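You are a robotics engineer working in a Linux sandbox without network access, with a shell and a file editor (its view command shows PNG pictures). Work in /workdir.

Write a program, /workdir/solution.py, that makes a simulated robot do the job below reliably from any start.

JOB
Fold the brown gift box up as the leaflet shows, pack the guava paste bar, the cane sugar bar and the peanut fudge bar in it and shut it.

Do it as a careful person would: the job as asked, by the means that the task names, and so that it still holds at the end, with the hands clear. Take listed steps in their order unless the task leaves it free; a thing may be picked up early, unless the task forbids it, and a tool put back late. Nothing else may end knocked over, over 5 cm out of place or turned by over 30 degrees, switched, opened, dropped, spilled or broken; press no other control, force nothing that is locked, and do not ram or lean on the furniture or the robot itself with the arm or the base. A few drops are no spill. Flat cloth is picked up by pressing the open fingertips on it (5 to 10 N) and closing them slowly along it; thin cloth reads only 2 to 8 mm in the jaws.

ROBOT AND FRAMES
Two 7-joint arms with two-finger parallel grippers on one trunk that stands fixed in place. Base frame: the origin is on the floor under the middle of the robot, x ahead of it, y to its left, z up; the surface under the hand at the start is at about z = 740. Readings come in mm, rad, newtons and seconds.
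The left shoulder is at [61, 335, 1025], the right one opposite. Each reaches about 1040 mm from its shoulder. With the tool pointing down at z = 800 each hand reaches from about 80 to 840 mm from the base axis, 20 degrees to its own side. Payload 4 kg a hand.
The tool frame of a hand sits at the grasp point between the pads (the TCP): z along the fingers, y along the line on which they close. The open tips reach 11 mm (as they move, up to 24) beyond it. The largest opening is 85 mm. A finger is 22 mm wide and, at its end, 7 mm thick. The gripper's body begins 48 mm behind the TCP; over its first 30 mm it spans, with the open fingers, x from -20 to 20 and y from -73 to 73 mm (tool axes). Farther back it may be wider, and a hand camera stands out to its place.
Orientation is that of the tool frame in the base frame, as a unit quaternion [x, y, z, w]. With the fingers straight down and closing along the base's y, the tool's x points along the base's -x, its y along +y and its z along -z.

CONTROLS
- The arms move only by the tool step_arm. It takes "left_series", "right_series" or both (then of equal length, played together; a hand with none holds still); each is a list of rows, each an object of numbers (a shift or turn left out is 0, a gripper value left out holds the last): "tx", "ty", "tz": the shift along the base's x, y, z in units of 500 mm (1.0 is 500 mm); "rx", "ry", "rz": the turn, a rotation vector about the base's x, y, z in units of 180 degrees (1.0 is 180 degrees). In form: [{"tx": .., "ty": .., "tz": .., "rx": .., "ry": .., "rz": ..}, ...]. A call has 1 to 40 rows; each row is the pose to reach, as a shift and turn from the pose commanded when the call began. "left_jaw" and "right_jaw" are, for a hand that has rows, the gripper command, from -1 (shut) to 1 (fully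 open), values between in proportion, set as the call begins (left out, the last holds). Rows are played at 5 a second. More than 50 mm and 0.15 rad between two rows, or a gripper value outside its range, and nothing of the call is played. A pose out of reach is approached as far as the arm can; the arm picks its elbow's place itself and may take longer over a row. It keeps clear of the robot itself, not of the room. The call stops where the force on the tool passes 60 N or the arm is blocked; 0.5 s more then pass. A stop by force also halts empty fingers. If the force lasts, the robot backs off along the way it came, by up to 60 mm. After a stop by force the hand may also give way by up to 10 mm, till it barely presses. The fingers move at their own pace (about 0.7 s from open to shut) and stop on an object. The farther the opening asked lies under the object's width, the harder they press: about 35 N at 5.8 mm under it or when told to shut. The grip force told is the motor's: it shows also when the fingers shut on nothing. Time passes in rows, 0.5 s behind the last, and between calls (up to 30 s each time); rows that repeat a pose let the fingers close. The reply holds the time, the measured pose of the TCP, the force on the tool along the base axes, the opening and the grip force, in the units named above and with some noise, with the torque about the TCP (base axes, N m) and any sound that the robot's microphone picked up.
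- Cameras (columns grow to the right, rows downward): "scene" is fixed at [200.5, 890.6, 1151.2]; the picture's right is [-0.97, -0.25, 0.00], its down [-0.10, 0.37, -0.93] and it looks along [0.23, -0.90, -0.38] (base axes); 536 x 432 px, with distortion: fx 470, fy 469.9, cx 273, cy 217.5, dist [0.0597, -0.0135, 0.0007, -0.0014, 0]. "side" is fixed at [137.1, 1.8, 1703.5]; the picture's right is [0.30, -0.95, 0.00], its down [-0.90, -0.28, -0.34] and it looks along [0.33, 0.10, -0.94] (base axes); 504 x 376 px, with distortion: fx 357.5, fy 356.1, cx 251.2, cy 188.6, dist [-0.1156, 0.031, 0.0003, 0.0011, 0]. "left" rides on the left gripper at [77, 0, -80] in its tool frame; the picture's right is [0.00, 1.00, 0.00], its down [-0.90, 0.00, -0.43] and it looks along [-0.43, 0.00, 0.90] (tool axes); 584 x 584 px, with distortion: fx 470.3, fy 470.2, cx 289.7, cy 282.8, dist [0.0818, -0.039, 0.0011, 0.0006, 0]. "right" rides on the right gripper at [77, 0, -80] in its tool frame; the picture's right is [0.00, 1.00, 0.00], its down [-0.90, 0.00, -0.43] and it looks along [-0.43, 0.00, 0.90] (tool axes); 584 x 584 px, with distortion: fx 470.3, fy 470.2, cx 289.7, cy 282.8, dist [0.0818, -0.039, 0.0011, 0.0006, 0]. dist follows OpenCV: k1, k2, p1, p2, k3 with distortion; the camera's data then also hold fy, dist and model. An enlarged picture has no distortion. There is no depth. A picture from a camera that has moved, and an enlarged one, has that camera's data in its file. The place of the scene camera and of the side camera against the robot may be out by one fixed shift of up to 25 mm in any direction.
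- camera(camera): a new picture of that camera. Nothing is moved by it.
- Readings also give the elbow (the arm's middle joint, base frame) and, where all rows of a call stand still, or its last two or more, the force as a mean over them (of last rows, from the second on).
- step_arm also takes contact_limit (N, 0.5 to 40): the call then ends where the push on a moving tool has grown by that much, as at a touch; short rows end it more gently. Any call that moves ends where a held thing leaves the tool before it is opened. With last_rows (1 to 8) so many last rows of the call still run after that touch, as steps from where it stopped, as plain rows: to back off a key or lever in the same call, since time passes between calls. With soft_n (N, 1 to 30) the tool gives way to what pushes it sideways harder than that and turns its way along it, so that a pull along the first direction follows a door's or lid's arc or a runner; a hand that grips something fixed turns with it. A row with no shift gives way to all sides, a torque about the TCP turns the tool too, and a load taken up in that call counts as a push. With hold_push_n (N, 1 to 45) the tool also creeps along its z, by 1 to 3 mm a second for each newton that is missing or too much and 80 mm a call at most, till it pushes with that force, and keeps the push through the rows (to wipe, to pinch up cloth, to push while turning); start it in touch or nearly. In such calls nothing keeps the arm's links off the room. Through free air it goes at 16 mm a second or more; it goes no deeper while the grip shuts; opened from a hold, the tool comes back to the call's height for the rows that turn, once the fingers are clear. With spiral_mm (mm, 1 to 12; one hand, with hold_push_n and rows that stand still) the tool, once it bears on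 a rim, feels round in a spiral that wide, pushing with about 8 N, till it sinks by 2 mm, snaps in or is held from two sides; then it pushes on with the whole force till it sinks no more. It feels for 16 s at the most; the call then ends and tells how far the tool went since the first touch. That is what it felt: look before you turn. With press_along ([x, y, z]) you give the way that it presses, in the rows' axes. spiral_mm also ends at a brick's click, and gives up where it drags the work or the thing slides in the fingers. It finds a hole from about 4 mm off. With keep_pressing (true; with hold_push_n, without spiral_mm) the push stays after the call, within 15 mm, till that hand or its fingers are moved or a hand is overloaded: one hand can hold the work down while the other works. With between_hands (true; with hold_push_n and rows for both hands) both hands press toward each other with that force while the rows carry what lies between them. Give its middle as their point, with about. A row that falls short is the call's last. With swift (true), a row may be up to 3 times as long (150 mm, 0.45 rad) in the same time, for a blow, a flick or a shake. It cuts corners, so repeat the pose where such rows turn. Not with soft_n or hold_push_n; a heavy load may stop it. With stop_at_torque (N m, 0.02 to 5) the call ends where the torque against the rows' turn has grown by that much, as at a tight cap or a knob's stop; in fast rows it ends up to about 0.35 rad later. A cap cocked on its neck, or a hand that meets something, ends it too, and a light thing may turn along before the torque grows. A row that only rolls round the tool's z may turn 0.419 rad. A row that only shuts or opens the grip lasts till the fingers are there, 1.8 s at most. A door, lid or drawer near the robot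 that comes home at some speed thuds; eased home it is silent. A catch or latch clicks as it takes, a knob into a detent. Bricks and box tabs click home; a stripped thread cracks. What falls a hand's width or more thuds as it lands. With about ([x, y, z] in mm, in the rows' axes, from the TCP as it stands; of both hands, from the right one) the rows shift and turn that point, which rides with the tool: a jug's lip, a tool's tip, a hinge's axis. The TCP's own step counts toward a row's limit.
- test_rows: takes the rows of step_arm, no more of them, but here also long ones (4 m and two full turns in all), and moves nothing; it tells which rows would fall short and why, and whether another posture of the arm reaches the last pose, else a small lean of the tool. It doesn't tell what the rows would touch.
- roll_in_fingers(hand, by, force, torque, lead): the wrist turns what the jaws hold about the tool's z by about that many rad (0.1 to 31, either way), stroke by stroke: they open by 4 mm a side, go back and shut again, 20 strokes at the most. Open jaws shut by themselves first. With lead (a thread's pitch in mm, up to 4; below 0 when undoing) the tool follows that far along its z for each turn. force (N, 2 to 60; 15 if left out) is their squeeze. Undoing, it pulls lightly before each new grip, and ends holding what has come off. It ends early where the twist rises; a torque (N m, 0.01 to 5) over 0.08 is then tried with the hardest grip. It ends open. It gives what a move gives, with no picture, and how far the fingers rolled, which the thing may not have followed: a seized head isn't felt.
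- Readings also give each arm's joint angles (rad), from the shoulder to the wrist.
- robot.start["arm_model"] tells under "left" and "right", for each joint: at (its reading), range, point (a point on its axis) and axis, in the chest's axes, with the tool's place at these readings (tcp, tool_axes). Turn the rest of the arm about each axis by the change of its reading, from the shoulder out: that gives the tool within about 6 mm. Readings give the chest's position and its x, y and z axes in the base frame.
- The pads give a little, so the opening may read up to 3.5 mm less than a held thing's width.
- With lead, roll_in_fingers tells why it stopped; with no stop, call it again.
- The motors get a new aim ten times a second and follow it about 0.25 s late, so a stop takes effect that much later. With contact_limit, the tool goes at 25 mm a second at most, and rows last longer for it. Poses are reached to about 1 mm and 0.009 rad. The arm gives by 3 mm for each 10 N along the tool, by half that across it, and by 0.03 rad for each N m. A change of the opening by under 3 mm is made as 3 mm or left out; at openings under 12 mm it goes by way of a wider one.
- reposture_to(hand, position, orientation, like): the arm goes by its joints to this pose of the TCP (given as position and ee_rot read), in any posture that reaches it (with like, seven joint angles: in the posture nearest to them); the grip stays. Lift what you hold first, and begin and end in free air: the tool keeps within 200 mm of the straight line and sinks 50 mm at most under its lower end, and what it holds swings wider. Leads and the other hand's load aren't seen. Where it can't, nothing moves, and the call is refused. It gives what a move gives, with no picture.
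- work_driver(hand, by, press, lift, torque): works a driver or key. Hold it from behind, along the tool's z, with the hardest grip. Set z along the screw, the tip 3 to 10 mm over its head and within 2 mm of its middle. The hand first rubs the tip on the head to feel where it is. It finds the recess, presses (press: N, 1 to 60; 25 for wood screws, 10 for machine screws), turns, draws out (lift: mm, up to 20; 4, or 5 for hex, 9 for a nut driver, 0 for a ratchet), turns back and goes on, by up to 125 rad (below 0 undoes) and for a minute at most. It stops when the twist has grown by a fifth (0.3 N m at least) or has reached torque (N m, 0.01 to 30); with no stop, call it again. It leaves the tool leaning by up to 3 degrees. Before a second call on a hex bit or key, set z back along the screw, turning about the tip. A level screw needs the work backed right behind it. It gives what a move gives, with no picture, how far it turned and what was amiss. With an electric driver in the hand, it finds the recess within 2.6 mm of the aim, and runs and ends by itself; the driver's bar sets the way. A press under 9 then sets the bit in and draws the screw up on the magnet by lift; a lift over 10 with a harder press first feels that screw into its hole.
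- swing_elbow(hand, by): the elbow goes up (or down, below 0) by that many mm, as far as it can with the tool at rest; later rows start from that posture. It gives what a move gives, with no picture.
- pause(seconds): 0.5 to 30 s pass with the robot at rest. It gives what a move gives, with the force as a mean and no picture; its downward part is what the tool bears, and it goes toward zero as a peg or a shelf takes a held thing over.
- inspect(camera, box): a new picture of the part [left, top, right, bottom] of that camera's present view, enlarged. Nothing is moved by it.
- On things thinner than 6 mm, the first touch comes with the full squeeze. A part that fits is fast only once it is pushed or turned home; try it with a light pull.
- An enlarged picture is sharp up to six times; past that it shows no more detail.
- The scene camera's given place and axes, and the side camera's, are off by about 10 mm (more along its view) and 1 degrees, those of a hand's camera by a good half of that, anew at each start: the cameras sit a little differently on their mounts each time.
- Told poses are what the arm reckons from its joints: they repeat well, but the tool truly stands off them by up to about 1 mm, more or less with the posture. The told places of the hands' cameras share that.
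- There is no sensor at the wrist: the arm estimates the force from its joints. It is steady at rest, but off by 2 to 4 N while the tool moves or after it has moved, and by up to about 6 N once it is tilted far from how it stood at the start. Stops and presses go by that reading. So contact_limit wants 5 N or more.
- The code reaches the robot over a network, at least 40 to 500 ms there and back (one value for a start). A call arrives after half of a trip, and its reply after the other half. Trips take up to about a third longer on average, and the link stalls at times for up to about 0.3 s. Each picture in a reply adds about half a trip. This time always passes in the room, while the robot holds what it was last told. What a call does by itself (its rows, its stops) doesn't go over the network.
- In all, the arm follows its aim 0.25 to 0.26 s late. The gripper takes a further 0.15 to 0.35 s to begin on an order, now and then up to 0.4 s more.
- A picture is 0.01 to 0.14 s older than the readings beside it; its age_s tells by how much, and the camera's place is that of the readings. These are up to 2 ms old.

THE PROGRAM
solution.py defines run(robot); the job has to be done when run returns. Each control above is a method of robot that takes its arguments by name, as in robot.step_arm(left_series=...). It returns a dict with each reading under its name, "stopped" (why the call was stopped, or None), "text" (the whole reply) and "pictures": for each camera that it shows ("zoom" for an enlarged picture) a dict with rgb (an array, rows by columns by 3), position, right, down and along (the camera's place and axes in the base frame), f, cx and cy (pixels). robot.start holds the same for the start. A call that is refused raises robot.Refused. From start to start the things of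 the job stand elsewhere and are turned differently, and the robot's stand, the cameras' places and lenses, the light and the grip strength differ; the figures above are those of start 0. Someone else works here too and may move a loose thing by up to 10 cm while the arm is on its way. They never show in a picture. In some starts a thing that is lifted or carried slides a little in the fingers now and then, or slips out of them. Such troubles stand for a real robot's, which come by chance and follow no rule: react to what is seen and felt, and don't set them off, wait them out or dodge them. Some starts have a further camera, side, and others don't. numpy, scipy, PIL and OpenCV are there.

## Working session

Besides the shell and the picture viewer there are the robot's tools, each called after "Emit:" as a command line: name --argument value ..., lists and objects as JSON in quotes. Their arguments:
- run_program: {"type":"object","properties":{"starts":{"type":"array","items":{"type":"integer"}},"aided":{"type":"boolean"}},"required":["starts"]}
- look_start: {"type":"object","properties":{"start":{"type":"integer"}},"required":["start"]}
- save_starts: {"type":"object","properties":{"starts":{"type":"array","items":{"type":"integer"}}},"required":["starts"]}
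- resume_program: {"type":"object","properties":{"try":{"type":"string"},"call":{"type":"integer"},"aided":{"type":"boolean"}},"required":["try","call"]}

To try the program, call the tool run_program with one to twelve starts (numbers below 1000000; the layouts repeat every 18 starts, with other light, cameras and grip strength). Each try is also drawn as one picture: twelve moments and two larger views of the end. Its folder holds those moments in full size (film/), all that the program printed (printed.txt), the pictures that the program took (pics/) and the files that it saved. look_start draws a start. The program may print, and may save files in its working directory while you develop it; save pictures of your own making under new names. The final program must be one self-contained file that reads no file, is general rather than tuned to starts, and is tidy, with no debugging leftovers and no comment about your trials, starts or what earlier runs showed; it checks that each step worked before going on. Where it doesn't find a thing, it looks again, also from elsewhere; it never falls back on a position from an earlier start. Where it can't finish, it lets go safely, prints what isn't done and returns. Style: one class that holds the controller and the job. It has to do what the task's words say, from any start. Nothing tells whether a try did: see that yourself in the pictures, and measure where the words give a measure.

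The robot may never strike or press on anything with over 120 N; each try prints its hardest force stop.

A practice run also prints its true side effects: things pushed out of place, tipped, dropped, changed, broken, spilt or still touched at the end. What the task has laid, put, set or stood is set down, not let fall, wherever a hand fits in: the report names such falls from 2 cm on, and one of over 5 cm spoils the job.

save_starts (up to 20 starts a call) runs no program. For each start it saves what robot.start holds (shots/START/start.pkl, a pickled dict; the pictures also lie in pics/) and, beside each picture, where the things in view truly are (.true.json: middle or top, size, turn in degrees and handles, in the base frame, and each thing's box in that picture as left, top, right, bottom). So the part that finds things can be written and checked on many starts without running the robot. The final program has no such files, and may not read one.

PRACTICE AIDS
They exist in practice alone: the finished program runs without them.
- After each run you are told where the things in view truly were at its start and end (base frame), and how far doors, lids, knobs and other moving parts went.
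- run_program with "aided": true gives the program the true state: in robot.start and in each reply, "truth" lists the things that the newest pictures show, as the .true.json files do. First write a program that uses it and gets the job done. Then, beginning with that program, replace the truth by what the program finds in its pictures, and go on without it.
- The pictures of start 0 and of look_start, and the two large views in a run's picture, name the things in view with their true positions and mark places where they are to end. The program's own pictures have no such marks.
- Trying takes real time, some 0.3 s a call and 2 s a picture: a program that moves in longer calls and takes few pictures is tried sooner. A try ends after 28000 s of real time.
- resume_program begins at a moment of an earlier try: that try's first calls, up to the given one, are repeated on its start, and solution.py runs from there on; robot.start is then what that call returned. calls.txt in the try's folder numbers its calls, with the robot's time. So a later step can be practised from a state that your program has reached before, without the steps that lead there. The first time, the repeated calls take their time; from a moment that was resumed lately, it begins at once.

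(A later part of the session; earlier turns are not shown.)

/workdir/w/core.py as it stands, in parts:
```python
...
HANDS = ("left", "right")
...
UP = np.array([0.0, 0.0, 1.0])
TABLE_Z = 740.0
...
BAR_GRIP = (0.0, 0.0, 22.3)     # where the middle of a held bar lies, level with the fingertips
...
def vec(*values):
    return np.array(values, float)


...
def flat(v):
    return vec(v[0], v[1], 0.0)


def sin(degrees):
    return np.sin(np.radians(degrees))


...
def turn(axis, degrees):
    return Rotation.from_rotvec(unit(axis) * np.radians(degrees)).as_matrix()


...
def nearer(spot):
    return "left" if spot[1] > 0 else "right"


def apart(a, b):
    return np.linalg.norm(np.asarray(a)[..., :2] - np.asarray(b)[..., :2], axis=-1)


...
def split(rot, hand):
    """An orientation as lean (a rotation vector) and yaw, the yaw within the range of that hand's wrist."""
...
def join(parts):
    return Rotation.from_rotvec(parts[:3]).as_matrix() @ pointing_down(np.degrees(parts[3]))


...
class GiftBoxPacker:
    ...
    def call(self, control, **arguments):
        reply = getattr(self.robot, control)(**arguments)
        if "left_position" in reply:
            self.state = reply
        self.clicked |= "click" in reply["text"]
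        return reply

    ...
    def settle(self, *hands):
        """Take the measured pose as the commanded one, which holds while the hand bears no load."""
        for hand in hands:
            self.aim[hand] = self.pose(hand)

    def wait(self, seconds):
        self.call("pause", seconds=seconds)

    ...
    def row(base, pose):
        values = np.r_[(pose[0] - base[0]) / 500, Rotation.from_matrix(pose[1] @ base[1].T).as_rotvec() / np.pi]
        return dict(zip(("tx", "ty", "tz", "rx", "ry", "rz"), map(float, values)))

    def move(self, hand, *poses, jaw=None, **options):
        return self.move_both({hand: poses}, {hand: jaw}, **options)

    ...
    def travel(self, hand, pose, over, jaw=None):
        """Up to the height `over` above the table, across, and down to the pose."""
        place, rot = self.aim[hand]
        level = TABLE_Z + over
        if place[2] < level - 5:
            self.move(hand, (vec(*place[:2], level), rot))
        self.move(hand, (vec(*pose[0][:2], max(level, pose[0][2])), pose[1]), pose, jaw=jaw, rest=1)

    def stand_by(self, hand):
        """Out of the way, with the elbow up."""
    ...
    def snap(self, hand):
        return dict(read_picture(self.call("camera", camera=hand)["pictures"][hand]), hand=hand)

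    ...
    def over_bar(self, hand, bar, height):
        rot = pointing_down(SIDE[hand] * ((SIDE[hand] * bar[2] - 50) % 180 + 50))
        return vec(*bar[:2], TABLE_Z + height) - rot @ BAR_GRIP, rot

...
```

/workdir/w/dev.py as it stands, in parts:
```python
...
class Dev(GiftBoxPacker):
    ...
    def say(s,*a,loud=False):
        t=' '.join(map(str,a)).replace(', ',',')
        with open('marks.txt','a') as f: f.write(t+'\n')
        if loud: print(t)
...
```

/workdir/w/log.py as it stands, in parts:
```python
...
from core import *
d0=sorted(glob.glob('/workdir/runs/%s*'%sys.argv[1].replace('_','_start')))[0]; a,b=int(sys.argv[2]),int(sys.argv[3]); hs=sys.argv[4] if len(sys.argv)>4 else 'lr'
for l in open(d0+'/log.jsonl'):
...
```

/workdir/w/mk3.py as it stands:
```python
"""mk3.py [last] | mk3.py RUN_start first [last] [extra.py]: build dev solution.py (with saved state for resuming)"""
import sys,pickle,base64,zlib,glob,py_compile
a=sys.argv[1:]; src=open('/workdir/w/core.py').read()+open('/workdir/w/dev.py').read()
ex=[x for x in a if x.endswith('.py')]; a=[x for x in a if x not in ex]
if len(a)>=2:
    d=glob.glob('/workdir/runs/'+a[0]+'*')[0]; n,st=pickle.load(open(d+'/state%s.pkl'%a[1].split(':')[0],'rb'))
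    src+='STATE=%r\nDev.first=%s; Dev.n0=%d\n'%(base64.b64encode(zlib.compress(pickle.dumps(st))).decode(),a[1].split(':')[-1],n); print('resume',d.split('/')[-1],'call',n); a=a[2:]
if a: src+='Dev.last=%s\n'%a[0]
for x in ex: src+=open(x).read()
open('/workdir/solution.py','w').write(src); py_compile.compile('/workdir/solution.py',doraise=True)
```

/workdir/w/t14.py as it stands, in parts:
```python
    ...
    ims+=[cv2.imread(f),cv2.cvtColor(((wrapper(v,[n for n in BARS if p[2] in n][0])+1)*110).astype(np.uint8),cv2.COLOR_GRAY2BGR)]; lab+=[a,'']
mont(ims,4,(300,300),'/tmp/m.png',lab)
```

```bash
cd /workdir && cat > w/t15.py <<'EOF'
import json,glob,sys,numpy as np
from scipy.spatial.transform import Rotation as Ro
# every grip on a bar: closing call and the calls after it till opened
for d in sorted(glob.glob('/workdir/runs/0[3-6]*')):
    n=int(d.split('/')[-1][:3])
    if n<46 or n in(52,53,54): continue
    try: log=[json.loads(l) for l in open(d+'/log.jsonl')]
    except: continue
    T={}; cur={}
    for i,e in enumerate(log):
        for t in e['r'].get('truth') or []: T[t['name']]=t
        if e['name'] not in('step_arm','pause'): continue
        r=e['r']
        for h in('left','right'):
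            j=e['k'].get(h+'_jaw'); p=np.array(r[h+'_position'])
            if j is not None:
                c=(j+1)*42.5
                near=[k for k in T if 'bar' in k and np.linalg.norm(p[:2]-T[k]['centre'][:2])<25 and p[2]<775]
                if 20<c<41 and near and (h in cur or e['k'][h+'_series'][0]=={k:0 for k in e['k'][h+'_series'][0]} or True):
                    cur.setdefault(h,[near[0][:4],e['n'],[]]); cur[h][2].append('c%.1f:'%c)
                elif h in cur:
                    k,n0,s=cur.pop(h)
                    if k in sys.argv[1:] and ('all' in sys.argv or '!' in ''.join(s)): print(d[-12:].replace('start',''),k,n0,''.join(s)[:150])
            if h in cur and (h+'_series' in e['k'] or e['name']=='pause'):
                cur[h][2].append('%.1f/%.1f%s '%(r[h+'_opening'],r[h+'_gripper_force'],'!z%d'%(p[2]-762) if 'left the' in (r['stopped'] or '') else ''))
EOF
python3 w/t15.py guav all; echo; python3 w/t15.py cane pean; python3 w/t15.py cane pean all | wc -l
```

```text
046_907 guav 43 c37.5:37.4/0.8 
046_907 guav 45 c32.1:33.8/4.1 33.1/4.5 33.1/4.9 33.1/4.3 
046_909 guav 43 c37.5:38.0/0.6 
046_909 guav 45 c31.4:32.7/6.8 33.4/5.1 33.4/5.1 33.4/5.6 
046_909 guav 407 c37.5:37.2/1.7 
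046_909 guav 409 c35.2:36.5/2.3 36.5/2.0 36.5/1.9 36.5/2.9 
046_916 guav 42 c37.5:37.5/1.2 
046_916 guav 44 c34.0:34.8/3.6 34.8/3.6 34.8/3.8 34.8/4.0 
046_916 guav 340 c37.5:37.5/1.1 
046_916 guav 342 c33.6:34.8/3.6 34.8/2.9 34.8/3.1 34.8/3.6 
047_919 guav 44 c37.7:37.2/1.0 
047_919 guav 46 c33.7:34.1/4.3 33.7/4.6 33.7/3.9 34.1/4.8 
047_923 guav 45 c37.7:37.2/1.6 
047_923 guav 47 c35.4:36.0/1.7 
047_923 guav 49 c31.2:33.2/4.8 33.2/4.6 33.2/5.0 33.2/4.9 
049_919 guav 43 c32.7:33.2/5.3 33.2/5.0 33.2/5.5 33.2/4.6 
049_919 guav 382 c32.7:33.7/4.9 33.7/4.8 33.7/4.1 34.1/5.5 
049_921 guav 43 c32.7:33.9/3.3 33.9/3.2 33.9/2.9 33.9/3.0 
049_921 guav 369 c32.7:33.9/3.9 33.9/3.5 33.9/4.1 34.3/4.2 
049_922 guav 367 c32.7:34.1/3.3 34.1/3.1 34.1/3.2 34.1/4.2 
049_924 guav 43 c32.7:34.6/3.8 34.6/3.9 34.6/4.5 34.6/4.9 
049_924 guav 388 c32.7:35.0/4.0 35.0/4.5 35.0/3.3 35.0/5.2 
049_926 guav 43 c32.7:34.5/3.9 33.9/3.2 33.9/3.5 34.5/3.8 
049_926 guav 381 c32.7:34.8/3.9 34.5/2.9 34.5/3.2 34.8/3.8 
050_919 guav 382 c32.7:32.3/6.7 32.3/6.9 32.3/6.0 32.3/6.5 32.3/6.4 
051_928 guav 76 c32.7:34.4/3.6 34.4/3.9 34.4/3.6 34.8/4.1 
051_928 guav 388 c32.7:34.4/4.0 34.4/3.3 33.2/0.1!z32 
051_928 guav 428 c32.7:34.8/4.3 34.4/4.2 32.4/0.0!z32 
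051_929 guav 129 c32.7:34.4/3.6 33.9/3.8 34.4/3.6 34.4/3.8 
051_931 guav 44 c32.7:33.9/4.3 33.9/4.3 33.9/3.9 33.9/4.5 
051_931 guav 383 c32.7:33.1/0.4!z4 c32.7:33.1/0.8 
051_931 guav 386 c30.9:30.0/3.5 30.0/2.7 28.9/0.1!z32 
051_931 guav 461 c32.7:31.6/1.6 
051_931 guav 463 c30.9:31.2/1.9 
051_931 guav 465 c29.1:28.5/5.6 28.5/5.1 28.5/6.2 28.5/5.5 28.5/5.8 
051_932 guav 43 c32.7:32.8/0.1!z5 c32.7:33.3/0.4 
051_932 guav 46 c30.9:31.2/0.1!z5 c30.9:31.2/0.9 
051_932 guav 49 c29.1:29.6/0.0!z4 c29.1:29.6/0.2 
051_932 guav 81 c32.7:33.3/0.1 
051_932 guav 83 c30.9:31.2/0.0 
051_932 guav 85 c29.1:29.6/0.5 
051_933 guav 77 c32.7:34.0/4.5 34.0/4.4 34.0/4.2 34.0/4.8 
051_933 guav 418 c32.7:32.3/7.3 32.3/7.0 32.3/7.6 32.3/7.8 32.8/8.3 
051_935 guav 43 c32.7:34.0/3.6 34.0/3.8 34.0/3.5 34.0/3.3 
051_935 guav 402 c32.7:42.1/1.7!z5 c32.7:32.9/2.5 
051_935 guav 405 c30.9:32.4/3.7 32.4/3.3 32.4/3.6 32.4/3.2 32.4/5.8 
055_927 guav 44 c37.5:37.6/0.6 37.6/0.8 37.6/1.1 37.6/1.8 
055_934 guav 42 c37.5:37.6/1.3 37.6/0.4 37.6/0.5 37.6/1.9!z4 37.6/1.4 
055_941 guav 42 c37.5:38.0/0.9 37.7/0.4 37.7/0.9 38.0/1.7!z4 37.7/0.4 
055_943 guav 42 c37.5:37.6/1.4 37.6/0.9 37.6/1.4 37.6/1.2 
059_936 guav 392 c37.5:37.9/1.3 37.7/1.2 37.7/0.8 37.9/1.2!z83 37.2/0.1 37.2/0.0 
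059_936 guav 507 c37.5:37.9/1.0 37.7/0.9 37.2/0.1!z31 
059_936 guav 550 c37.5:37.7/0.7 37.7/0.8 37.7/0.2 
059_941 guav 59 c37.5:37.7/0.9 37.7/1.2 37.7/0.8 37.7/0.9!z4 38.0/0.9 
059_941 guav 420 c37.5:37.7/0.8 37.7/1.1 37.7/1.0 37.7/1.2 38.3/1.7 
060_936 guav 392 c37.0:37.7/0.9!z4 c37.0:37.2/0.3 37.2/1.1 37.2/0.4 36.7/0.1 36.7/0.1 

047_918 pean 61 c37.7:40.0/1.4!z4 c37.7:37.5/0.0 
047_919 pean 72 c37.7:44.0/1.7!z5 c37.7:38.5/1.0 
047_920 pean 60 c37.7:38.3/10.7!z6 c37.7:38.9/5.4 38.9/4.7 38.9/4.7 39.2/5.1 
047_923 cane 62 c37.7:40.0/17.7 37.7/0.1!z27 37.7/0.0 
049_919 cane 401 c38.0:40.0/17.4 40.0/17.2 37.6/0.0!z80 
049_924 cane 407 c38.0:39.9/3.3 39.9/3.4 38.4/0.1!z79 
051_931 pean 522 c37.4:38.6/4.4 38.6/3.8 38.6/0.1 37.1/0.0!z31 
051_933 cane 439 c37.4:40.0/18.0 40.0/17.7 40.0/18.6 37.7/0.0!z76 
051_935 cane 55 c37.4:40.0/19.0 40.0/18.8 36.3/0.1!z32 
051_935 cane 426 c37.4:40.0/18.9 36.3/0.1!z31 
051_935 cane 465 c37.4:40.0/19.1 40.0/18.8 37.5/0.1!z32 
051_935 cane 505 c37.4:40.0/19.2 40.0/19.2 37.5/0.1!z32 
055_930 cane 43 c37.5:40.0/17.9 37.6/0.0!z32 
85
```

```bash
cd /workdir && python3 -c "import mujoco" 2>&1 | tail -1; cat > w/t16.py <<'EOF'
import json,glob,sys,numpy as np
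from scipy.spatial.transform import Rotation as Ro
for a in sys.argv[1:]:
    run,st,key,n0,n1=a.split(':'); d=glob.glob('/workdir/runs/%s_start%s*'%(run,st))[0]; print(a)
    for l in open(d+'/log.jsonl'):
        e=json.loads(l)
        if not int(n0)<=e['n']<=int(n1) or e['name']!='step_arm': continue
        r=e['r']; h='left' if 'left_series' in e['k'] else 'right'; j=e['k'].get(h+'_jaw'); p=np.array(r[h+'_position']); R=Ro.from_quat(r[h+'_ee_rot']).as_matrix()
        t=[t for t in r.get('truth') or [] if key in t['name']]
        s=''
        if t:
            t=t[0]; yaw=np.degrees(np.arctan2(R[1,0],R[0,0])); s='%s dyaw %.1f tilt %s z%.1f size %s'%((R.T@(t['centre']-p)).round(1).tolist(),(t['yaw']-yaw+90)%180-90,t['tilt'],t['centre'][2],t.get('size'))
        print(' ',e['n'],'t%.1f'%r['time'],'rows',len(e['k'][h+'_series']),'c%.1f'%((j+1)*42.5) if j is not None else '','%.1f/%.1f'%(r[h+'_opening'],r[h+'_gripper_force']),'z%.1f'%(p[2]-740),(r['stopped'] or '')[:18],s)
EOF
python3 w/t16.py 051:931:guav:381:387 051:935:guav:400:405 047:918:pean:59:63 047:919:pean:70:74 047:920:pean:58:62 060:936:guav:390:397 051:932:guav:41:50
```

```text
051:931:guav:381:387
  381 t1134.7 rows 2 c60.0 60.1/0.0 z50.6  [-7.6, -1.3, 42.6] dyaw 0.6 tilt 0 z748.0 size [95.0, 40.0, 17.0]
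  382 t1136.6 rows 5  60.1/0.0 z27.1  [-7.6, -1.1, 19.1] dyaw 0.6 tilt 0 z748.0 size [95.0, 40.0, 17.0]
  383 t1139.1 rows 6 c32.7 33.1/0.4 z26.8 stopped in row 6 ( [-8.3, 0.4, 18.8] dyaw -0.4 tilt 0 z748.0 size [95.0, 40.0, 17.0]
  384 t1140.1 rows 1 c32.7 33.1/0.8 z26.8  [-8.3, 0.4, 18.8] dyaw -0.4 tilt 0 z748.0 size [95.0, 40.0, 17.0]
  385 t1141.6 rows 1 c60.0 60.1/0.0 z27.0  [-7.9, 0.1, 19.0] dyaw -0.4 tilt 0 z748.0 size [95.0, 40.0, 17.0]
  386 t1144.5 rows 6 c30.9 30.0/3.5 z27.1  [-7.9, 0.1, 19.1] dyaw -0.4 tilt 0 z748.0 size [95.0, 40.0, 17.0]
  387 t1145.5 rows 1  30.0/2.7 z54.8  [-7.3, 0.0, 18.8] dyaw -0.4 tilt 0 z776.0 size [95.0, 40.0, 17.0]
051:935:guav:400:405
  400 t1201.6 rows 2 c60.0 60.0/0.0 z50.3  [-7.3, -2.3, 42.3] dyaw -0.6 tilt 0 z748.0 size [95.0, 40.0, 17.0]
  401 t1203.7 rows 5  60.0/0.0 z26.8  [-7.6, -1.6, 18.8] dyaw -0.6 tilt 0 z748.0 size [95.0, 40.0, 17.0]
  402 t1206.9 rows 6 c32.7 42.1/1.7 z27.5 stopped in row 6 ( [-8.0, -0.1, 19.5] dyaw 0.4 tilt 0 z748.0 size [95.0, 40.0, 17.0]
  403 t1208.0 rows 1 c32.7 32.9/2.5 z27.7  [-8.1, -0.0, 18.7] dyaw 0.4 tilt 0 z749.0 size [95.0, 40.0, 17.0]
  404 t1209.6 rows 1 c60.0 59.6/0.1 z28.0  [-8.5, -0.4, 20.0] dyaw 0.4 tilt 0 z748.0 size [95.0, 40.0, 17.0]
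  405 t1212.3 rows 6 c30.9 32.4/3.7 z28.3  [-8.5, -0.4, 20.3] dyaw 0.4 tilt 0 z748.0 size [95.0, 40.0, 17.0]
047:918:pean:59:63
  59 t191.3 rows 5  60.5/0.1 z27.0  [-4.8, -0.8, 19.0] dyaw 0.9 tilt 0 z748.0 size [95.0, 40.0, 17.0]
  60 t193.0 rows 1 c44.0 44.0/0.1 z27.1  [-4.9, -0.9, 19.1] dyaw 0.9 tilt 0 z748.0 size [95.0, 40.0, 17.0]
  61 t195.5 rows 1 c37.7 40.0/1.4 z26.9 stopped in row 1 ( [-4.7, -0.9, 18.9] dyaw -0.1 tilt 0 z748.0 size [95.0, 40.0, 17.0]
  62 t196.7 rows 1 c37.7 37.5/0.0 z27.0  [-4.8, -0.8, 19.0] dyaw -0.1 tilt 0 z748.0 size [95.0, 40.0, 17.0]
  63 t198.2 rows 1 c44.0 43.5/0.0 z27.0  [-4.8, -0.8, 19.0] dyaw -0.1 tilt 0 z748.0 size [95.0, 40.0, 17.0]
047:919:pean:70:74
  70 t188.1 rows 5  60.5/0.0 z27.1  [-5.3, 0.5, 17.1] dyaw -0.3 tilt 0 z750.0 size [95.0, 40.0, 17.0]
  71 t189.5 rows 1 c44.0 44.0/0.1 z27.1  [-5.2, 0.3, 17.1] dyaw -0.3 tilt 0 z750.0 size [95.0, 40.0, 17.0]
  72 t191.9 rows 1 c37.7 44.0/1.7 z27.6 stopped in row 1 ( [-4.9, -0.6, 17.6] dyaw -0.3 tilt 0 z750.0 size [95.0, 40.0, 17.0]
  73 t192.9 rows 1 c37.7 38.5/1.0 z27.8  [-5.0, -0.7, 17.8] dyaw -0.3 tilt 0 z750.0 size [95.0, 40.0, 17.0]
  74 t194.1 rows 1 c44.0 44.4/0.2 z27.8  [-5.0, -0.7, 17.8] dyaw -0.3 tilt 0 z750.0 size [95.0, 40.0, 17.0]
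047:920:pean:58:62
  58 t169.4 rows 5  60.5/0.0 z27.7  [-4.6, -0.8, 19.7] dyaw -0.5 tilt 0 z748.0 size [95.0, 40.0, 17.0]
  59 t170.7 rows 1 c44.0 44.5/0.0 z29.0  [-4.4, -0.9, 21.0] dyaw -0.5 tilt 0 z748.0 size [95.0, 40.0, 17.0]
  60 t172.8 rows 1 c37.7 38.3/10.7 z28.0 stopped in row 1 ( [-4.4, -0.9, 19.0] dyaw -0.5 tilt 0 z749.0 size [95.0, 40.0, 17.0]
  61 t174.1 rows 1 c37.7 38.9/5.4 z28.0  [-4.2, -0.6, 20.0] dyaw 0.0 tilt 0 z748.0 size [95.0, 40.0, 17.0]
  62 t175.0 rows 1  38.9/4.7 z48.7  [-4.2, -0.4, 19.7] dyaw 0.0 tilt 0 z769.0 size [95.0, 40.0, 17.0]
060:936:guav:390:397
  390 t1129.1 rows 2 c60.0 60.5/0.1 z50.6  [-2.2, -0.3, 42.6] dyaw -0.4 tilt 0 z748.0 size [95.0, 40.0, 17.0]
  391 t1130.9 rows 5  60.5/0.0 z27.4  [-1.7, -0.1, 19.4] dyaw -0.4 tilt 0 z748.0 size [95.0, 40.0, 17.0]
  392 t1133.2 rows 6 c37.0 37.7/0.9 z26.5 stopped in row 5 ( [-2.0, 0.1, 17.5] dyaw -0.4 tilt 0 z749.0 size [95.0, 40.0, 17.0]
  393 t1134.5 rows 2 c37.0 37.2/0.3 z27.6  [-1.9, 0.3, 18.6] dyaw -0.4 tilt 0 z749.0 size [95.0, 40.0, 17.0]
  394 t1135.5 rows 1  37.2/1.1 z54.7  [-2.0, -0.8, 19.7] dyaw -0.4 tilt 0 z775.0 size [95.0, 40.0, 17.0]
  395 t1140.9 rows 23  37.2/0.4 z54.3  [-1.8, 0.0, 26.3] dyaw 0.1 tilt 2 z768.0 size [95.0, 40.0, 17.0]
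  397 t1146.0 rows 18  36.7/0.1 z44.4  [4.0, 14.9, 32.6] dyaw -1.9 tilt 0 z749.0 size [95.0, 40.0, 17.0]
051:932:guav:41:50
  41 t129.1 rows 2 c60.0 60.3/0.1 z50.9  [-9.0, 0.7, 40.9] dyaw -0.1 tilt 2 z750.0 size [95.0, 40.0, 17.0]
  42 t130.8 rows 5  60.3/0.1 z27.2  [-8.4, 1.0, 17.2] dyaw -0.1 tilt 2 z750.0 size [95.0, 40.0, 17.0]
  43 t133.0 rows 6 c32.7 32.8/0.1 z27.1 stopped in row 5 ( [-8.7, -0.2, 17.1] dyaw -0.1 tilt 2 z750.0 size [95.0, 40.0, 17.0]
  44 t134.0 rows 2 c32.7 33.3/0.4 z27.3  [-9.0, 0.0, 17.3] dyaw -0.1 tilt 2 z750.0 size [95.0, 40.0, 17.0]
  45 t135.4 rows 1 c60.0 60.1/0.1 z27.4  [-9.0, 0.0, 17.4] dyaw -0.1 tilt 2 z750.0 size [95.0, 40.0, 17.0]
  46 t137.5 rows 6 c30.9 31.2/0.1 z27.7 stopped in row 5 ( [-8.9, 0.1, 17.7] dyaw -0.1 tilt 2 z750.0 size [95.0, 40.0, 17.0]
  47 t138.6 rows 2 c30.9 31.2/0.9 z27.7  [-9.0, 0.1, 17.7] dyaw -0.1 tilt 2 z750.0 size [95.0, 40.0, 17.0]
  48 t140.0 rows 1 c60.0 60.3/0.1 z27.8  [-9.1, 0.3, 17.8] dyaw -0.1 tilt 2 z750.0 size [95.0, 40.0, 17.0]
  49 t142.2 rows 6 c29.1 29.6/0.0 z26.7 stopped in row 6 ( [-9.3, -0.3, 16.7] dyaw -0.3 tilt 2 z750.0 size [95.0, 40.0, 17.0]
  50 t143.1 rows 1 c29.1 29.6/0.2 z27.2  [-8.3, -0.5, 17.2] dyaw -0.3 tilt 2 z750.0 size [95.0, 40.0, 17.0]
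```

```bash
cd /workdir && cat > w/x2.py <<'EOF'

def xwork(s):
    rng=np.random.default_rng(1); s.settle(*HANDS)
    def step(h,poses,jaw=None,rest=0):
        rows=[s.row(s.aim[h],p) for p in poses]; rows+=rows[-1:]*rest
        k={h+'_series':rows}
        if jaw is not None: k[h+'_jaw']=jaw/42.5-1
        r=s.call('step_arm',**k); s.aim[h]=poses[-1]
        if r['stopped']: s.settle(h)
        return r[h+'_opening'],r[h+'_gripper_force'],bool(r['stopped'])
    for N,K,SQ,GEOS,COUNT in PLAN:
        h=nearer(s.bars[N]); s.travel(h,s.over_bar(h,s.bars[N],40),130,jaw=60); s.snap(h)
        home=vec(*s.T[N]['centre'][:2],s.T[N]['yaw']); W=40.; n={g:0 for g in GEOS}; ev={g:[] for g in GEOS}; F={g:[] for g in GEOS}
        def pose(b,g,dz=0,noise=1):
            pitch,z=g; R=s.over_bar(h,b+(0,0,noise*rng.uniform(-1.5,1.5)),0)[1]
            R=R@turn((0,1,0),pitch)@turn((1,0,0),noise*rng.uniform(-.3,.3))
            p=vec(*b[:2],TABLE_Z+z+11*abs(sin(pitch))+dz)-R@BAR_GRIP+noise*flat(R@vec(rng.uniform(-3,3),rng.uniform(-2,2),0))
            return p,R
        for i in range(COUNT):
            g=GEOS[i%len(GEOS)]; b=vec(*s.T[N]['centre'][:2],s.T[N]['yaw'])
            if apart(b,home)>30: s.say('drifted'); home=b
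            P=pose(b,g); s.move(h,pose(b,g,6),P,jaw=60,rest=1)
            a=step(h,[P],W-SQ,5); P=s.aim[h]
            c=step(h,[(P[0]+UP*12,P[1])]*3+[(P[0]+UP*.5,P[1])],None,1)
            n[g]+=1; w=[x[0]+x[1]/K for x in(a,c)]
            if a[2] or c[2] or np.mean(w)<W-1.6:
                ev[g].append(i); s.say(N[:4],i,g,'W%.1f'%W,'%.1f/%.1f/%d %.1f/%.1f/%d'%(*a,*c))
                step(h,[s.aim[h]],60,1); d=step(h,[s.aim[h]],W-SQ,5); W=min(W,d[0]+d[1]/K); s.say('   now W%.1f %.1f/%.1f'%(W,*d[:2]))
                if W<22: break
            else: F[g].append(c[1])
            step(h,[s.aim[h]],60)
        s.say(N[:4],*['%s:%d/%d F%.1f'%(g,len(ev[g]),n[g],np.mean(F[g] or [0])) for g in GEOS],loud=True)
        s.move(h,(s.aim[h][0]+UP*60,s.aim[h][1]),jaw=85); s.stand_by(h)
Dev.work=xwork; Dev.report=lambda s:None
EOF
cat > w/x2a.py <<'EOF'
G=[(0,5),(0,1.5),(0,9),(12,3),(30,1.5)]
PLAN=[('guava paste bar',.68,4.5,G,200),('peanut fudge bar',3.3,2.4,G,150)]
EOF
python3 w/mk3.py 059_start936 11 w/x2.py w/x2a.py; head -3 runs/059_start936/calls.txt
```

```text
resume 059_start936 call 387
1 12.0 s reposture_to
2 13.1 s step_arm
3 18.3 s reposture_to
```

Emit:
resume_program --try "059_start936" --call 387 --aided true

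```text
start 936: the program ran to its end; ended at 3871 s after 1434 calls; force stops 0; side effects: sweets guava broken; picture: runs/061_start936/film.png
truly, at the start (base frame, mm): brown gift box middle [356.0, 31.0, 741.0], turned -54.0 degrees; guava paste bar middle [346.0, 398.0, 748.0], turned -49.0 degrees; brown gift box inside top [359.0, 33.0, 742.0], turned -54.0 degrees; cane sugar bar middle [454.0, 420.0, 748.0], turned 59.0 degrees; peanut fudge bar middle [509.0, -203.0, 748.0], turned 141.0 degrees; brown gift box right wall top middle [448.0, -97.0, 741.0], turned to 0.0 degrees (shut 90.0, open 0.0); brown gift box right outer wall middle [428.0, -69.0, 741.0], turned to -0.0 degrees (shut 90.0, open 0.0); brown gift box right inner wall middle [467.0, -125.0, 741.0], turned to 0.0 degrees (shut 90.0, open 0.0); brown gift box right back ear middle [492.0, -11.0, 741.0], turned to 0.0 degrees (shut 90.0, open 0.0); brown gift box left lid wing middle [437.0, 220.0, 741.0], turned to 0.0 degrees (shut 90.0, open 0.0); brown gift box right front ear middle [352.0, -112.0, 741.0], turned to -0.0 degrees (shut 90.0, open 0.0); brown gift box tuck flap middle [567.0, 181.0, 741.0], turned to -0.0 degrees (shut 90.0, open 0.0); brown gift box back wall middle [428.0, 82.0, 741.0], turned to -0.0 degrees (shut 90.0, open 0.0); brown gift box right lid wing middle [561.0, 46.0, 741.0], turned to 0.0 degrees (shut 90.0, open 0.0); brown gift box front wall middle [285.0, -20.0, 741.0], turned to 0.0 degrees (shut 90.0, open 0.0); brown gift box lid middle [498.0, 132.0, 741.0], turned to -0.0 degrees (shut 90.0, open 0.0)
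truly, at the end (base frame, mm): brown gift box middle [431.0, 1.0, 741.0], turned -90.0 degrees; guava paste bar middle [369.0, 399.0, 747.0], turned -65.0 degrees; brown gift box inside top [435.0, 1.0, 742.0], turned -90.0 degrees; cane sugar bar middle [536.0, 474.0, 748.0], turned 57.0 degrees; peanut fudge bar middle [620.0, -238.0, 748.0], turned 140.0 degrees; brown gift box left lid wing middle [488.0, 107.0, 861.0], turned to 0.0 degrees (shut 90.0, open 0.0); brown gift box right lid wing middle [488.0, -106.0, 861.0], turned to -0.1 degrees (shut 90.0, open 0.0); brown gift box left wall top middle [431.0, 89.0, 805.0], turned to 88.5 degrees (shut 90.0, open 0.0); brown gift box right wall top middle [430.0, -88.0, 805.0], turned to 88.4 degrees (shut 90.0, open 0.0); brown gift box left outer wall middle [431.0, 92.0, 773.0], turned to 89.6 degrees (shut 90.0, open 0.0); brown gift box right outer wall middle [430.0, -90.0, 773.0], turned to 89.6 degrees (shut 90.0, open 0.0); brown gift box tuck flap middle [490.0, 1.0, 944.0], turned to -2.4 degrees (shut 90.0, open 0.0); brown gift box left inner wall middle [431.0, 87.0, 774.0], turned to 90.9 degrees (shut 90.0, open 0.0); brown gift box right inner wall middle [430.0, -85.0, 774.0], turned to 90.9 degrees (shut 90.0, open 0.0); brown gift box left back ear middle [462.0, 89.0, 772.0], turned to 89.5 degrees (shut 90.0, open 0.0); brown gift box left front ear middle [399.0, 89.0, 771.0], turned to 89.5 degrees (shut 90.0, open 0.0)
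truly, parts that move: brown gift box right wall top turns from 90 (shut) to 0 (open) degrees: 0 at the start, 0 to 88.4 on the way, 88.4 at the end; brown gift box right outer wall turns from 90 (shut) to 0 (open) degrees: -0 at the start, -0 to 89.6 on the way, 89.6 at the end; brown gift box right inner wall turns from 90 (shut) to 0 (open) degrees: 0 at the start, 0 to 90.9 on the way, 90.9 at the end; brown gift box right back ear turns from 90 (shut) to 0 (open) degrees: 0 at the start, 0 to 0 on the way, 0 at the end; brown gift box left lid wing turns from 90 (shut) to 0 (open) degrees: 0 at the start, 0 to 0 on the way, 0 at the end; brown gift box right front ear turns from 90 (shut) to 0 (open) degrees: -0 at the start, -0 to -0 on the way, -0 at the end; brown gift box tuck flap turns from 90 (shut) to 0 (open) degrees: -0 at the start, -2.4 to -0 on the way, -2.4 at the end; brown gift box back wall turns from 90 (shut) to 0 (open) degrees: -0 at the start, -0 to 89.3 on the way, 89.3 at the end
guav (0,5):2/40 F3.0 (0,1.5):2/40 F3.2 (0,9):0/40 F3.2 (12,3):1/40 F3.2 (30,1.5):2/40 F3.1
pean (0,5):2/30 F3.7 (0,1.5):2/30 F3.3 (0,9):0/30 F3.7 (12,3):1/30 F3.4 (30,1.5):0/30 F3.5
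```

```bash
cd /workdir && cat runs/061_start936/marks.txt
```

```text
guav 1 (0,1.5) W40.0 36.7/1.4/1 36.5/1.2/0
   now W37.6 36.0/1.1
guav 149 (30,1.5) W37.6 34.1/2.1/0 34.1/2.5/1
   now W37.2 34.1/2.1
guav 150 (0,5) W37.2 34.8/3.5/1 33.1/0.0/1
   now W32.7 32.4/0.2
guav 151 (0,1.5) W32.7 30.5/4.0/1 28.8/2.6/0
   now W31.6 31.2/0.3
guav 153 (12,3) W31.6 30.0/0.2/1 28.1/2.9/0
   now W30.7 28.1/1.8
guav 154 (30,1.5) W30.7 30.0/0.1/1 34.8/1.5/1
   now W30.7 28.8/5.7
guav 155 (0,5) W30.7 27.1/2.0/0 25.9/0.1/1
   now W26.8 26.4/0.3
guav (0,5):2/40 F3.0 (0,1.5):2/40 F3.2 (0,9):0/40 F3.2 (12,3):1/40 F3.2 (30,1.5):2/40 F3.1
pean 6 (0,1.5) W40.0 41.5/0.0/1 38.9/3.1/0
   now W40.0 39.1/3.3
pean 15 (0,5) W40.0 37.2/18.0/0 38.9/2.3/1
   now W40.0 38.9/3.6
pean 21 (0,1.5) W40.0 46.8/0.1/1 47.3/0.0/0
   now W40.0 38.9/4.3
pean 28 (12,3) W40.0 45.6/1.7/1 42.5/1.9/1
   now W40.0 38.9/4.4
pean 30 (0,5) W40.0 38.9/4.1/0 38.9/3.9/1
   now W39.7 38.9/2.7
drifted
drifted
pean (0,5):2/30 F3.7 (0,1.5):2/30 F3.3 (0,9):0/30 F3.7 (12,3):1/30 F3.4 (30,1.5):0/30 F3.5
```

```bash
cd /workdir && cat > w/t17.py <<'EOF'
import json,glob,sys,numpy as np
from scipy.spatial.transform import Rotation as Ro
import matplotlib; matplotlib.use('Agg'); import matplotlib.pyplot as plt
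d=glob.glob('/workdir/runs/%s*'%sys.argv[1])[0]; log=[json.loads(l) for l in open(d+'/log.jsonl')]
fig,ax=plt.subplots(5,2,figsize=(13,9),sharex='col')
for c,key in enumerate(('guav','pean')):
    rows=[]
    for i,e in enumerate(log):
        if e['name']!='step_arm': continue
        h='left' if 'left_series' in e['k'] else 'right'; j=e['k'].get(h+'_jaw'); r=e['r']
        t=[t for t in r.get('truth') or [] if key in t['name']]
        if j is None or (j+1)*42.5>41 or not t or np.linalg.norm(np.array(r[h+'_position'][:2])-t[0]['centre'][:2])>40: continue
        ev=bool(r['stopped']) or (i+1<len(log) and bool(log[i+1]['r'].get('stopped')))
        rows.append([*t[0]['centre'][:2],t[0]['yaw'],r[h+'_opening'],r[h+'_gripper_force'],ev])
    a=np.array(rows,float)
    if not len(a): continue
    for k,nm in enumerate(('x','y','yaw','open','force')):
        ax[k,c].plot(a[:,k],'.-',lw=.4); m=a[:,5]>0; ax[k,c].plot(np.nonzero(m)[0],a[m,k],'ro'); ax[k,c].set_ylabel(nm)
plt.tight_layout(); plt.savefig('/tmp/m.png',dpi=75)
EOF
python3 w/t17.py 061 2>&1 | tail -3
```

```text
    import matplotlib; matplotlib.use('Agg'); import matplotlib.pyplot as plt
    ^^^^^^^^^^^^^^^^^
ModuleNotFoundError: No module named 'matplotlib'
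```

```bash
cd /workdir && cat > w/t17.py <<'EOF'
import json,glob,sys,numpy as np,cv2
d=glob.glob('/workdir/runs/%s*'%sys.argv[1])[0]; log=[json.loads(l) for l in open(d+'/log.jsonl')]
im=np.full((750,1200,3),255,np.uint8)
for c,key in enumerate(('guav','pean')):
    rows=[]
    for i,e in enumerate(log):
        if e['name']!='step_arm': continue
        h='left' if 'left_series' in e['k'] else 'right'; j=e['k'].get(h+'_jaw'); r=e['r']
        t=[t for t in r.get('truth') or [] if key in t['name']]
        if j is None or (j+1)*42.5>41 or not t or np.linalg.norm(np.array(r[h+'_position'][:2])-t[0]['centre'][:2])>40: continue
        ev=bool(r['stopped']) or (i+1<len(log) and bool(log[i+1]['r'].get('stopped')))
        rows.append([*t[0]['centre'][:2],t[0]['yaw'],r[h+'_opening'],r[h+'_gripper_force'],ev])
    a=np.array(rows,float)
    if not len(a): continue
    for k,nm in enumerate(('x','y','yaw','open','force')):
        v=a[:,k]; lo,hi=v.min(),v.max()+1e-6
        for i in range(len(a)):
            cv2.circle(im,(int(c*600+20+560*i/len(a)),int(k*150+140-120*(v[i]-lo)/(hi-lo))),4 if a[i,5] else 2,(0,0,255) if a[i,5] else (200,0,0),-1)
        cv2.putText(im,'%s %s %.1f..%.1f'%(key,nm,lo,hi),(c*600+10,k*150+14),0,.45,(0,0,0))
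cv2.imwrite('/tmp/m.png',im)
EOF
python3 w/t17.py 061 2>&1 | tail -3
```

```text
(no output)
```

View /tmp/m.png

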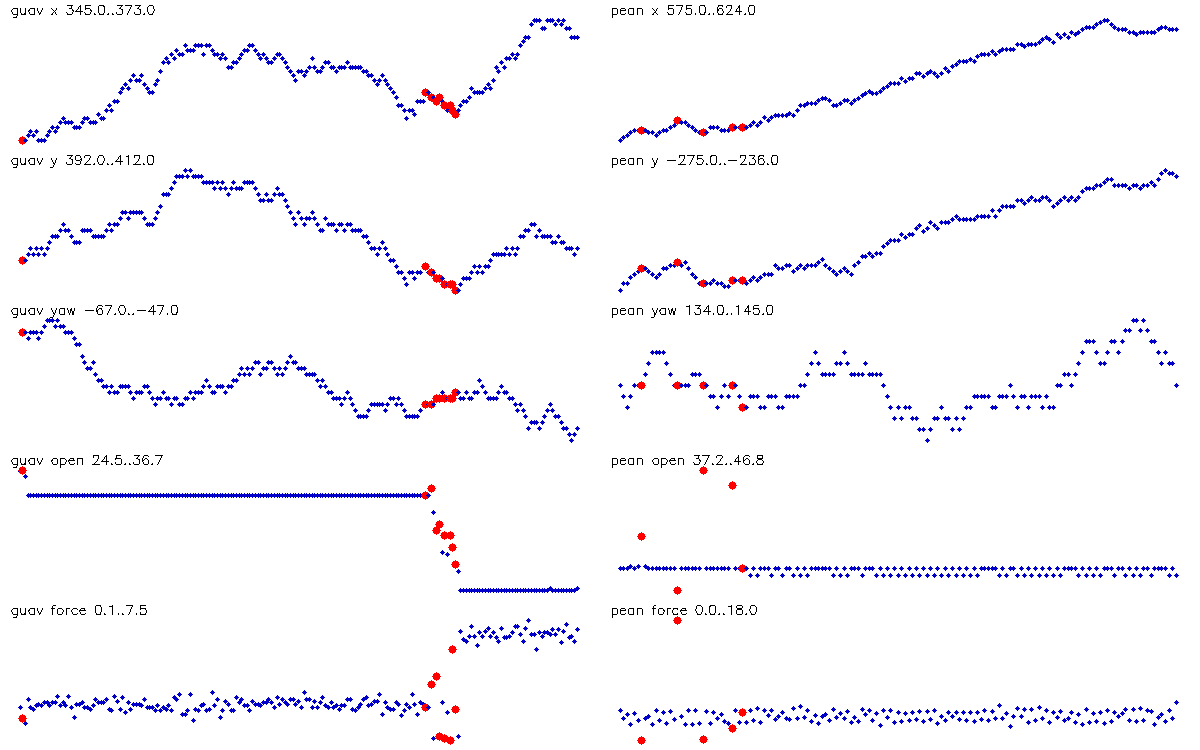

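```bash
cd /workdir && cat > w/t18.py <<'EOF'
import json,glob,sys,numpy as np
d=glob.glob('/workdir/runs/%s*'%sys.argv[1])[0]; log=[json.loads(l) for l in open(d+'/log.jsonl')]
st=[i for i,e in enumerate(log) if e['r'].get('stopped')]; print([(log[i]['n'],round(log[i]['r']['time'])) for i in st])
for a in sys.argv[2:]:
  n0,n1=map(int,a.split(':'))
  for e in log:
    if not n0<=e['n']<=n1 or e['name']!='step_arm': continue
    r=e['r']; h='left' if 'left_series' in e['k'] else 'right'; o='left' if h=='right' else 'right'; j=e['k'].get(h+'_jaw')
    t=[t for t in r.get('truth') or [] if 'bar' in t['name'] and np.linalg.norm(np.array(r[h+'_position'][:2])-t['centre'][:2])<40]
    print(e['n'],'t%.1f'%r['time'],'c%.1f'%((j+1)*42.5) if j is not None else '    ','%.1f/%.1f'%(r[h+'_opening'],r[h+'_gripper_force']),'z%.1f'%(r[h+'_position'][2]-740),'F',np.round(r[h+'_wrist_force']).astype(int).tolist(),'|%.1f/%.1f'%(r[o+'_opening'],r[o+'_gripper_force']),t and (t[0]['centre'],t[0]['tilt']),(r['stopped'] or '')[8:17],[x[:40] for x in e['extra'] if 'heard' in x])
  print()
EOF
python3 w/t18.py 061 985:1030 | cut -c1-130
```

```text
[(395, 1138), (990, 2269), (995, 2280), (996, 2281), (1001, 2291), (1004, 2297), (1011, 2310), (1017, 2323), (1018, 2325), (1020, 
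985 t2259.7 c33.1 34.1/2.3 z28.1 F [0, 0, 2] |85.2/0.1 ([354.0, 396.0, 748.0], 0)  []
986 t2261.5      34.1/2.0 z28.0 F [0, 0, 1] |85.2/0.1 ([355.0, 395.0, 749.0], 0)  []
987 t2263.2 c60.0 60.0/0.1 z28.0 F [0, 0, 1] |85.2/0.0 ([355.0, 395.0, 748.0], 0)  []
988 t2265.0 c60.0 60.0/0.2 z26.5 F [-1, 0, 2] |85.2/0.1 ([355.0, 395.0, 748.0], 0)  []
989 t2267.4 c33.1 34.1/2.1 z26.7 F [-1, 0, 2] |85.2/0.1 ([356.0, 396.0, 748.0], 0)  []
990 t2269.4      34.1/2.5 z26.6 F [0, 1, -1] |85.2/0.0 ([356.0, 395.0, 749.0], 0) in row 5  []
991 t2271.0 c60.0 60.0/0.0 z26.6 F [0, 1, -1] |85.2/0.1 ([356.0, 395.0, 748.0], 0)  []
992 t2273.6 c33.1 34.1/2.1 z26.7 F [-1, 1, 0] |85.2/0.1 ([356.0, 395.0, 748.0], 0)  []
993 t2275.2 c60.0 60.0/0.0 z26.7 F [0, 0, -1] |85.2/0.1 ([356.0, 395.0, 748.0], 0)  []
994 t2277.2 c60.0 60.0/0.0 z27.5 F [1, 0, 3] |85.2/0.0 ([356.0, 395.0, 748.0], 0)  []
995 t2279.5 c32.7 34.8/3.5 z27.8 F [0, 0, 3] |85.2/0.0 ([355.0, 395.0, 749.0], 0) in row 6  []
996 t2281.3      33.1/0.0 z38.9 F [1, 0, 3] |85.2/0.1 ([355.0, 394.0, 748.0], 0) in row 4  []
997 t2283.1 c60.0 60.5/0.0 z39.2 F [1, 0, 2] |85.2/0.2 ([355.0, 394.0, 748.0], 0)  []
998 t2285.6 c32.7 32.4/0.2 z38.9 F [1, 0, 2] |85.2/0.0 ([355.0, 395.0, 748.0], 1)  []
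999 t2287.0 c60.0 60.5/0.1 z38.9 F [1, -1, 1] |85.2/0.0 ([355.0, 395.0, 748.0], 0)  []
1000 t2288.4 c60.0 60.5/0.0 z23.4 F [1, 0, 0] |85.2/0.1 ([355.0, 395.0, 748.0], 0)  []
1001 t2291.1 c28.2 30.5/4.0 z24.0 F [1, 1, 0] |85.2/0.1 ([354.0, 394.0, 749.0], 0) in row 6  []
1002 t2292.9      28.8/2.6 z24.7 F [1, 0, 1] |85.2/0.1 ([355.0, 394.0, 749.0], 0)  []
1003 t2294.7 c60.0 60.7/0.1 z24.8 F [1, 0, 1] |85.2/0.1 ([355.0, 394.0, 748.0], 0)  []
1004 t2297.1 c28.2 31.2/0.3 z25.0 F [1, 0, 1] |85.2/0.0 ([355.0, 394.0, 748.0], 0) in row 6  []
1005 t2298.5 c60.0 60.0/0.0 z25.0 F [1, 0, 1] |85.2/0.1 ([355.0, 394.0, 748.0], 0)  []
1006 t2300.0 c60.0 60.0/0.0 z31.4 F [1, 2, 1] |85.2/0.2 ([355.0, 394.0, 748.0], 0)  []
1007 t2302.6 c27.1 28.3/2.4 z31.7 F [2, 2, 2] |85.2/0.1 ([354.0, 394.0, 748.0], 0)  []
1008 t2304.4      28.3/2.6 z31.9 F [0, 1, 2] |85.2/0.0 ([354.0, 394.0, 749.0], 0)  []
1009 t2306.0 c60.0 60.5/0.1 z32.2 F [0, 1, 3] |85.2/0.0 ([354.0, 394.0, 748.0], 0)  []
1010 t2307.6 c60.0 60.0/0.0 z27.0 F [0, 0, 0] |85.2/0.0 ([354.0, 394.0, 748.0], 0)  []
1011 t2310.3 c27.1 30.0/0.2 z27.4 F [1, 0, 1] |85.2/0.0 ([353.0, 393.0, 748.0], 0) in row 6  []
1012 t2312.7      28.1/2.9 z27.8 F [2, 1, 0] |85.2/0.0 ([352.0, 393.0, 749.0], 0)  []
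1013 t2314.5 c60.0 59.5/0.0 z27.8 F [2, 1, 0] |85.2/0.1 ([352.0, 393.0, 748.0], 0)  []
1014 t2317.1 c27.1 28.1/1.8 z27.9 F [2, 1, 1] |85.2/0.0 ([352.0, 393.0, 748.0], 0)  []
1015 t2318.7 c60.0 59.5/0.1 z27.9 F [2, 1, 0] |85.2/0.1 ([352.0, 393.0, 748.0], 0)  []
1016 t2320.6 c60.0 59.5/0.0 z26.2 F [0, 0, 1] |85.2/0.0 ([352.0, 393.0, 748.0], 0)  []
1017 t2323.1 c26.2 30.0/0.1 z25.8 F [0, 0, 0] |85.2/0.1 ([353.0, 393.0, 748.0], 0) in row 6  []
1018 t2324.7      34.8/1.5 z26.6 F [1, 2, 0] |85.2/0.1 ([353.0, 393.0, 748.0], 0) in row 5  []
1019 t2326.5 c60.0 59.5/0.1 z26.8 F [0, 1, 0] |85.2/0.0 ([352.0, 393.0, 748.0], 0)  []
1020 t2329.0 c26.2 28.8/5.7 z27.0 F [0, 1, 0] |85.2/0.1 ([352.0, 393.0, 749.0], 0) in row 6  []
1021 t2330.7 c60.0 60.0/0.0 z27.0 F [0, 1, 0] |85.2/0.1 ([352.0, 393.0, 748.0], 0)  []
1022 t2332.7 c60.0 60.0/0.1 z27.3 F [0, -1, 1] |85.2/0.1 ([352.0, 393.0, 748.0], 0)  []
1023 t2335.3 c26.2 27.1/2.0 z27.6 F [1, 0, 2] |85.2/0.1 ([351.0, 392.0, 748.0], 0)  []
1024 t2337.4      25.9/0.1 z32.6 F [2, -1, 7] |85.2/0.1 ([352.0, 392.0, 747.0], 0) in row 5  []
1025 t2340.0 c60.0 60.5/0.0 z32.8 F [2, 0, 2] |85.2/0.0 ([352.0, 392.0, 747.0], 0)  []
1026 t2342.9 c26.2 26.4/0.3 z33.6 F [3, 0, 3] |85.2/0.0 ([352.0, 392.0, 747.0], 1)  []
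1027 t2344.5 c60.0 60.5/0.1 z33.6 F [2, 0, 1] |85.2/0.0 ([352.0, 392.0, 747.0], 0)  []
1028 t2345.9 c60.0 60.5/0.1 z22.3 F [0, 0, 3] |85.2/0.0 ([352.0, 392.0, 747.0], 0)  []
1029 t2349.2 c22.3 24.5/6.8 z23.8 F [-1, -1, 6] |85.2/0.0 ([353.0, 393.0, 747.0], 1)  []
1030 t2351.0      24.5/6.9 z23.8 F [2, 0, 3] |85.2/0.0 ([353.0, 393.0, 747.0], 1)  []
```

```bash
cd /workdir
cat > w/x3.py <<'EOF'

def xwork(s):
    s.settle(*HANDS)
    def g(h,jaw,rest=0,tiny=0):
        r=s.call('step_arm',**{h+'_series':[{'tz':tiny}]*(1+rest),h+'_jaw':jaw/42.5-1})
        return '%.1f/%.1f%s'%(r[h+'_opening'],r[h+'_gripper_force'],'!'*bool(r['stopped']))
    for N,cmds,reps in PLAN:
        h=nearer(s.bars[N]); s.travel(h,s.over_bar(h,s.bars[N],40),130,jaw=60); s.snap(h)
        b=vec(*s.T[N]['centre'][:2],s.T[N]['yaw'])
        if N[0]=='c': s.say('air',*['%.2f:%s'%(c,(g(h,50),g(h,c,5))[1]) for c in np.arange(38.5,36.4,-.25)]); g(h,60)
        s.move(h,s.over_bar(h,b,28),s.over_bar(h,b,5),jaw=60,rest=1); s.say(N)
        for c in cmds:
            out=[]
            for k in range(reps):
                g(h,52); out.append(g(h,c,5))
            s.wait(2); r=s.state
            s.say('%.2f'%c,*out,'>%.1f/%.1f'%(r[h+'_opening'],r[h+'_gripper_force']))
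        g(h,60); s.settle(h); s.move(h,(s.aim[h][0]+UP*60,s.aim[h][1]),jaw=85); s.stand_by(h)
Dev.work=xwork; Dev.report=lambda s:None
PLAN=[('cane sugar bar',np.arange(39.5,34.9,-.3),3),('peanut fudge bar',np.arange(39.4,35.5,-.25),4),('guava paste bar',np.arange(38.6,33,-.3),4)]
EOF
python3 w/mk3.py 059_start936 11 w/x3.py
```

```text
resume 059_start936 call 387
```

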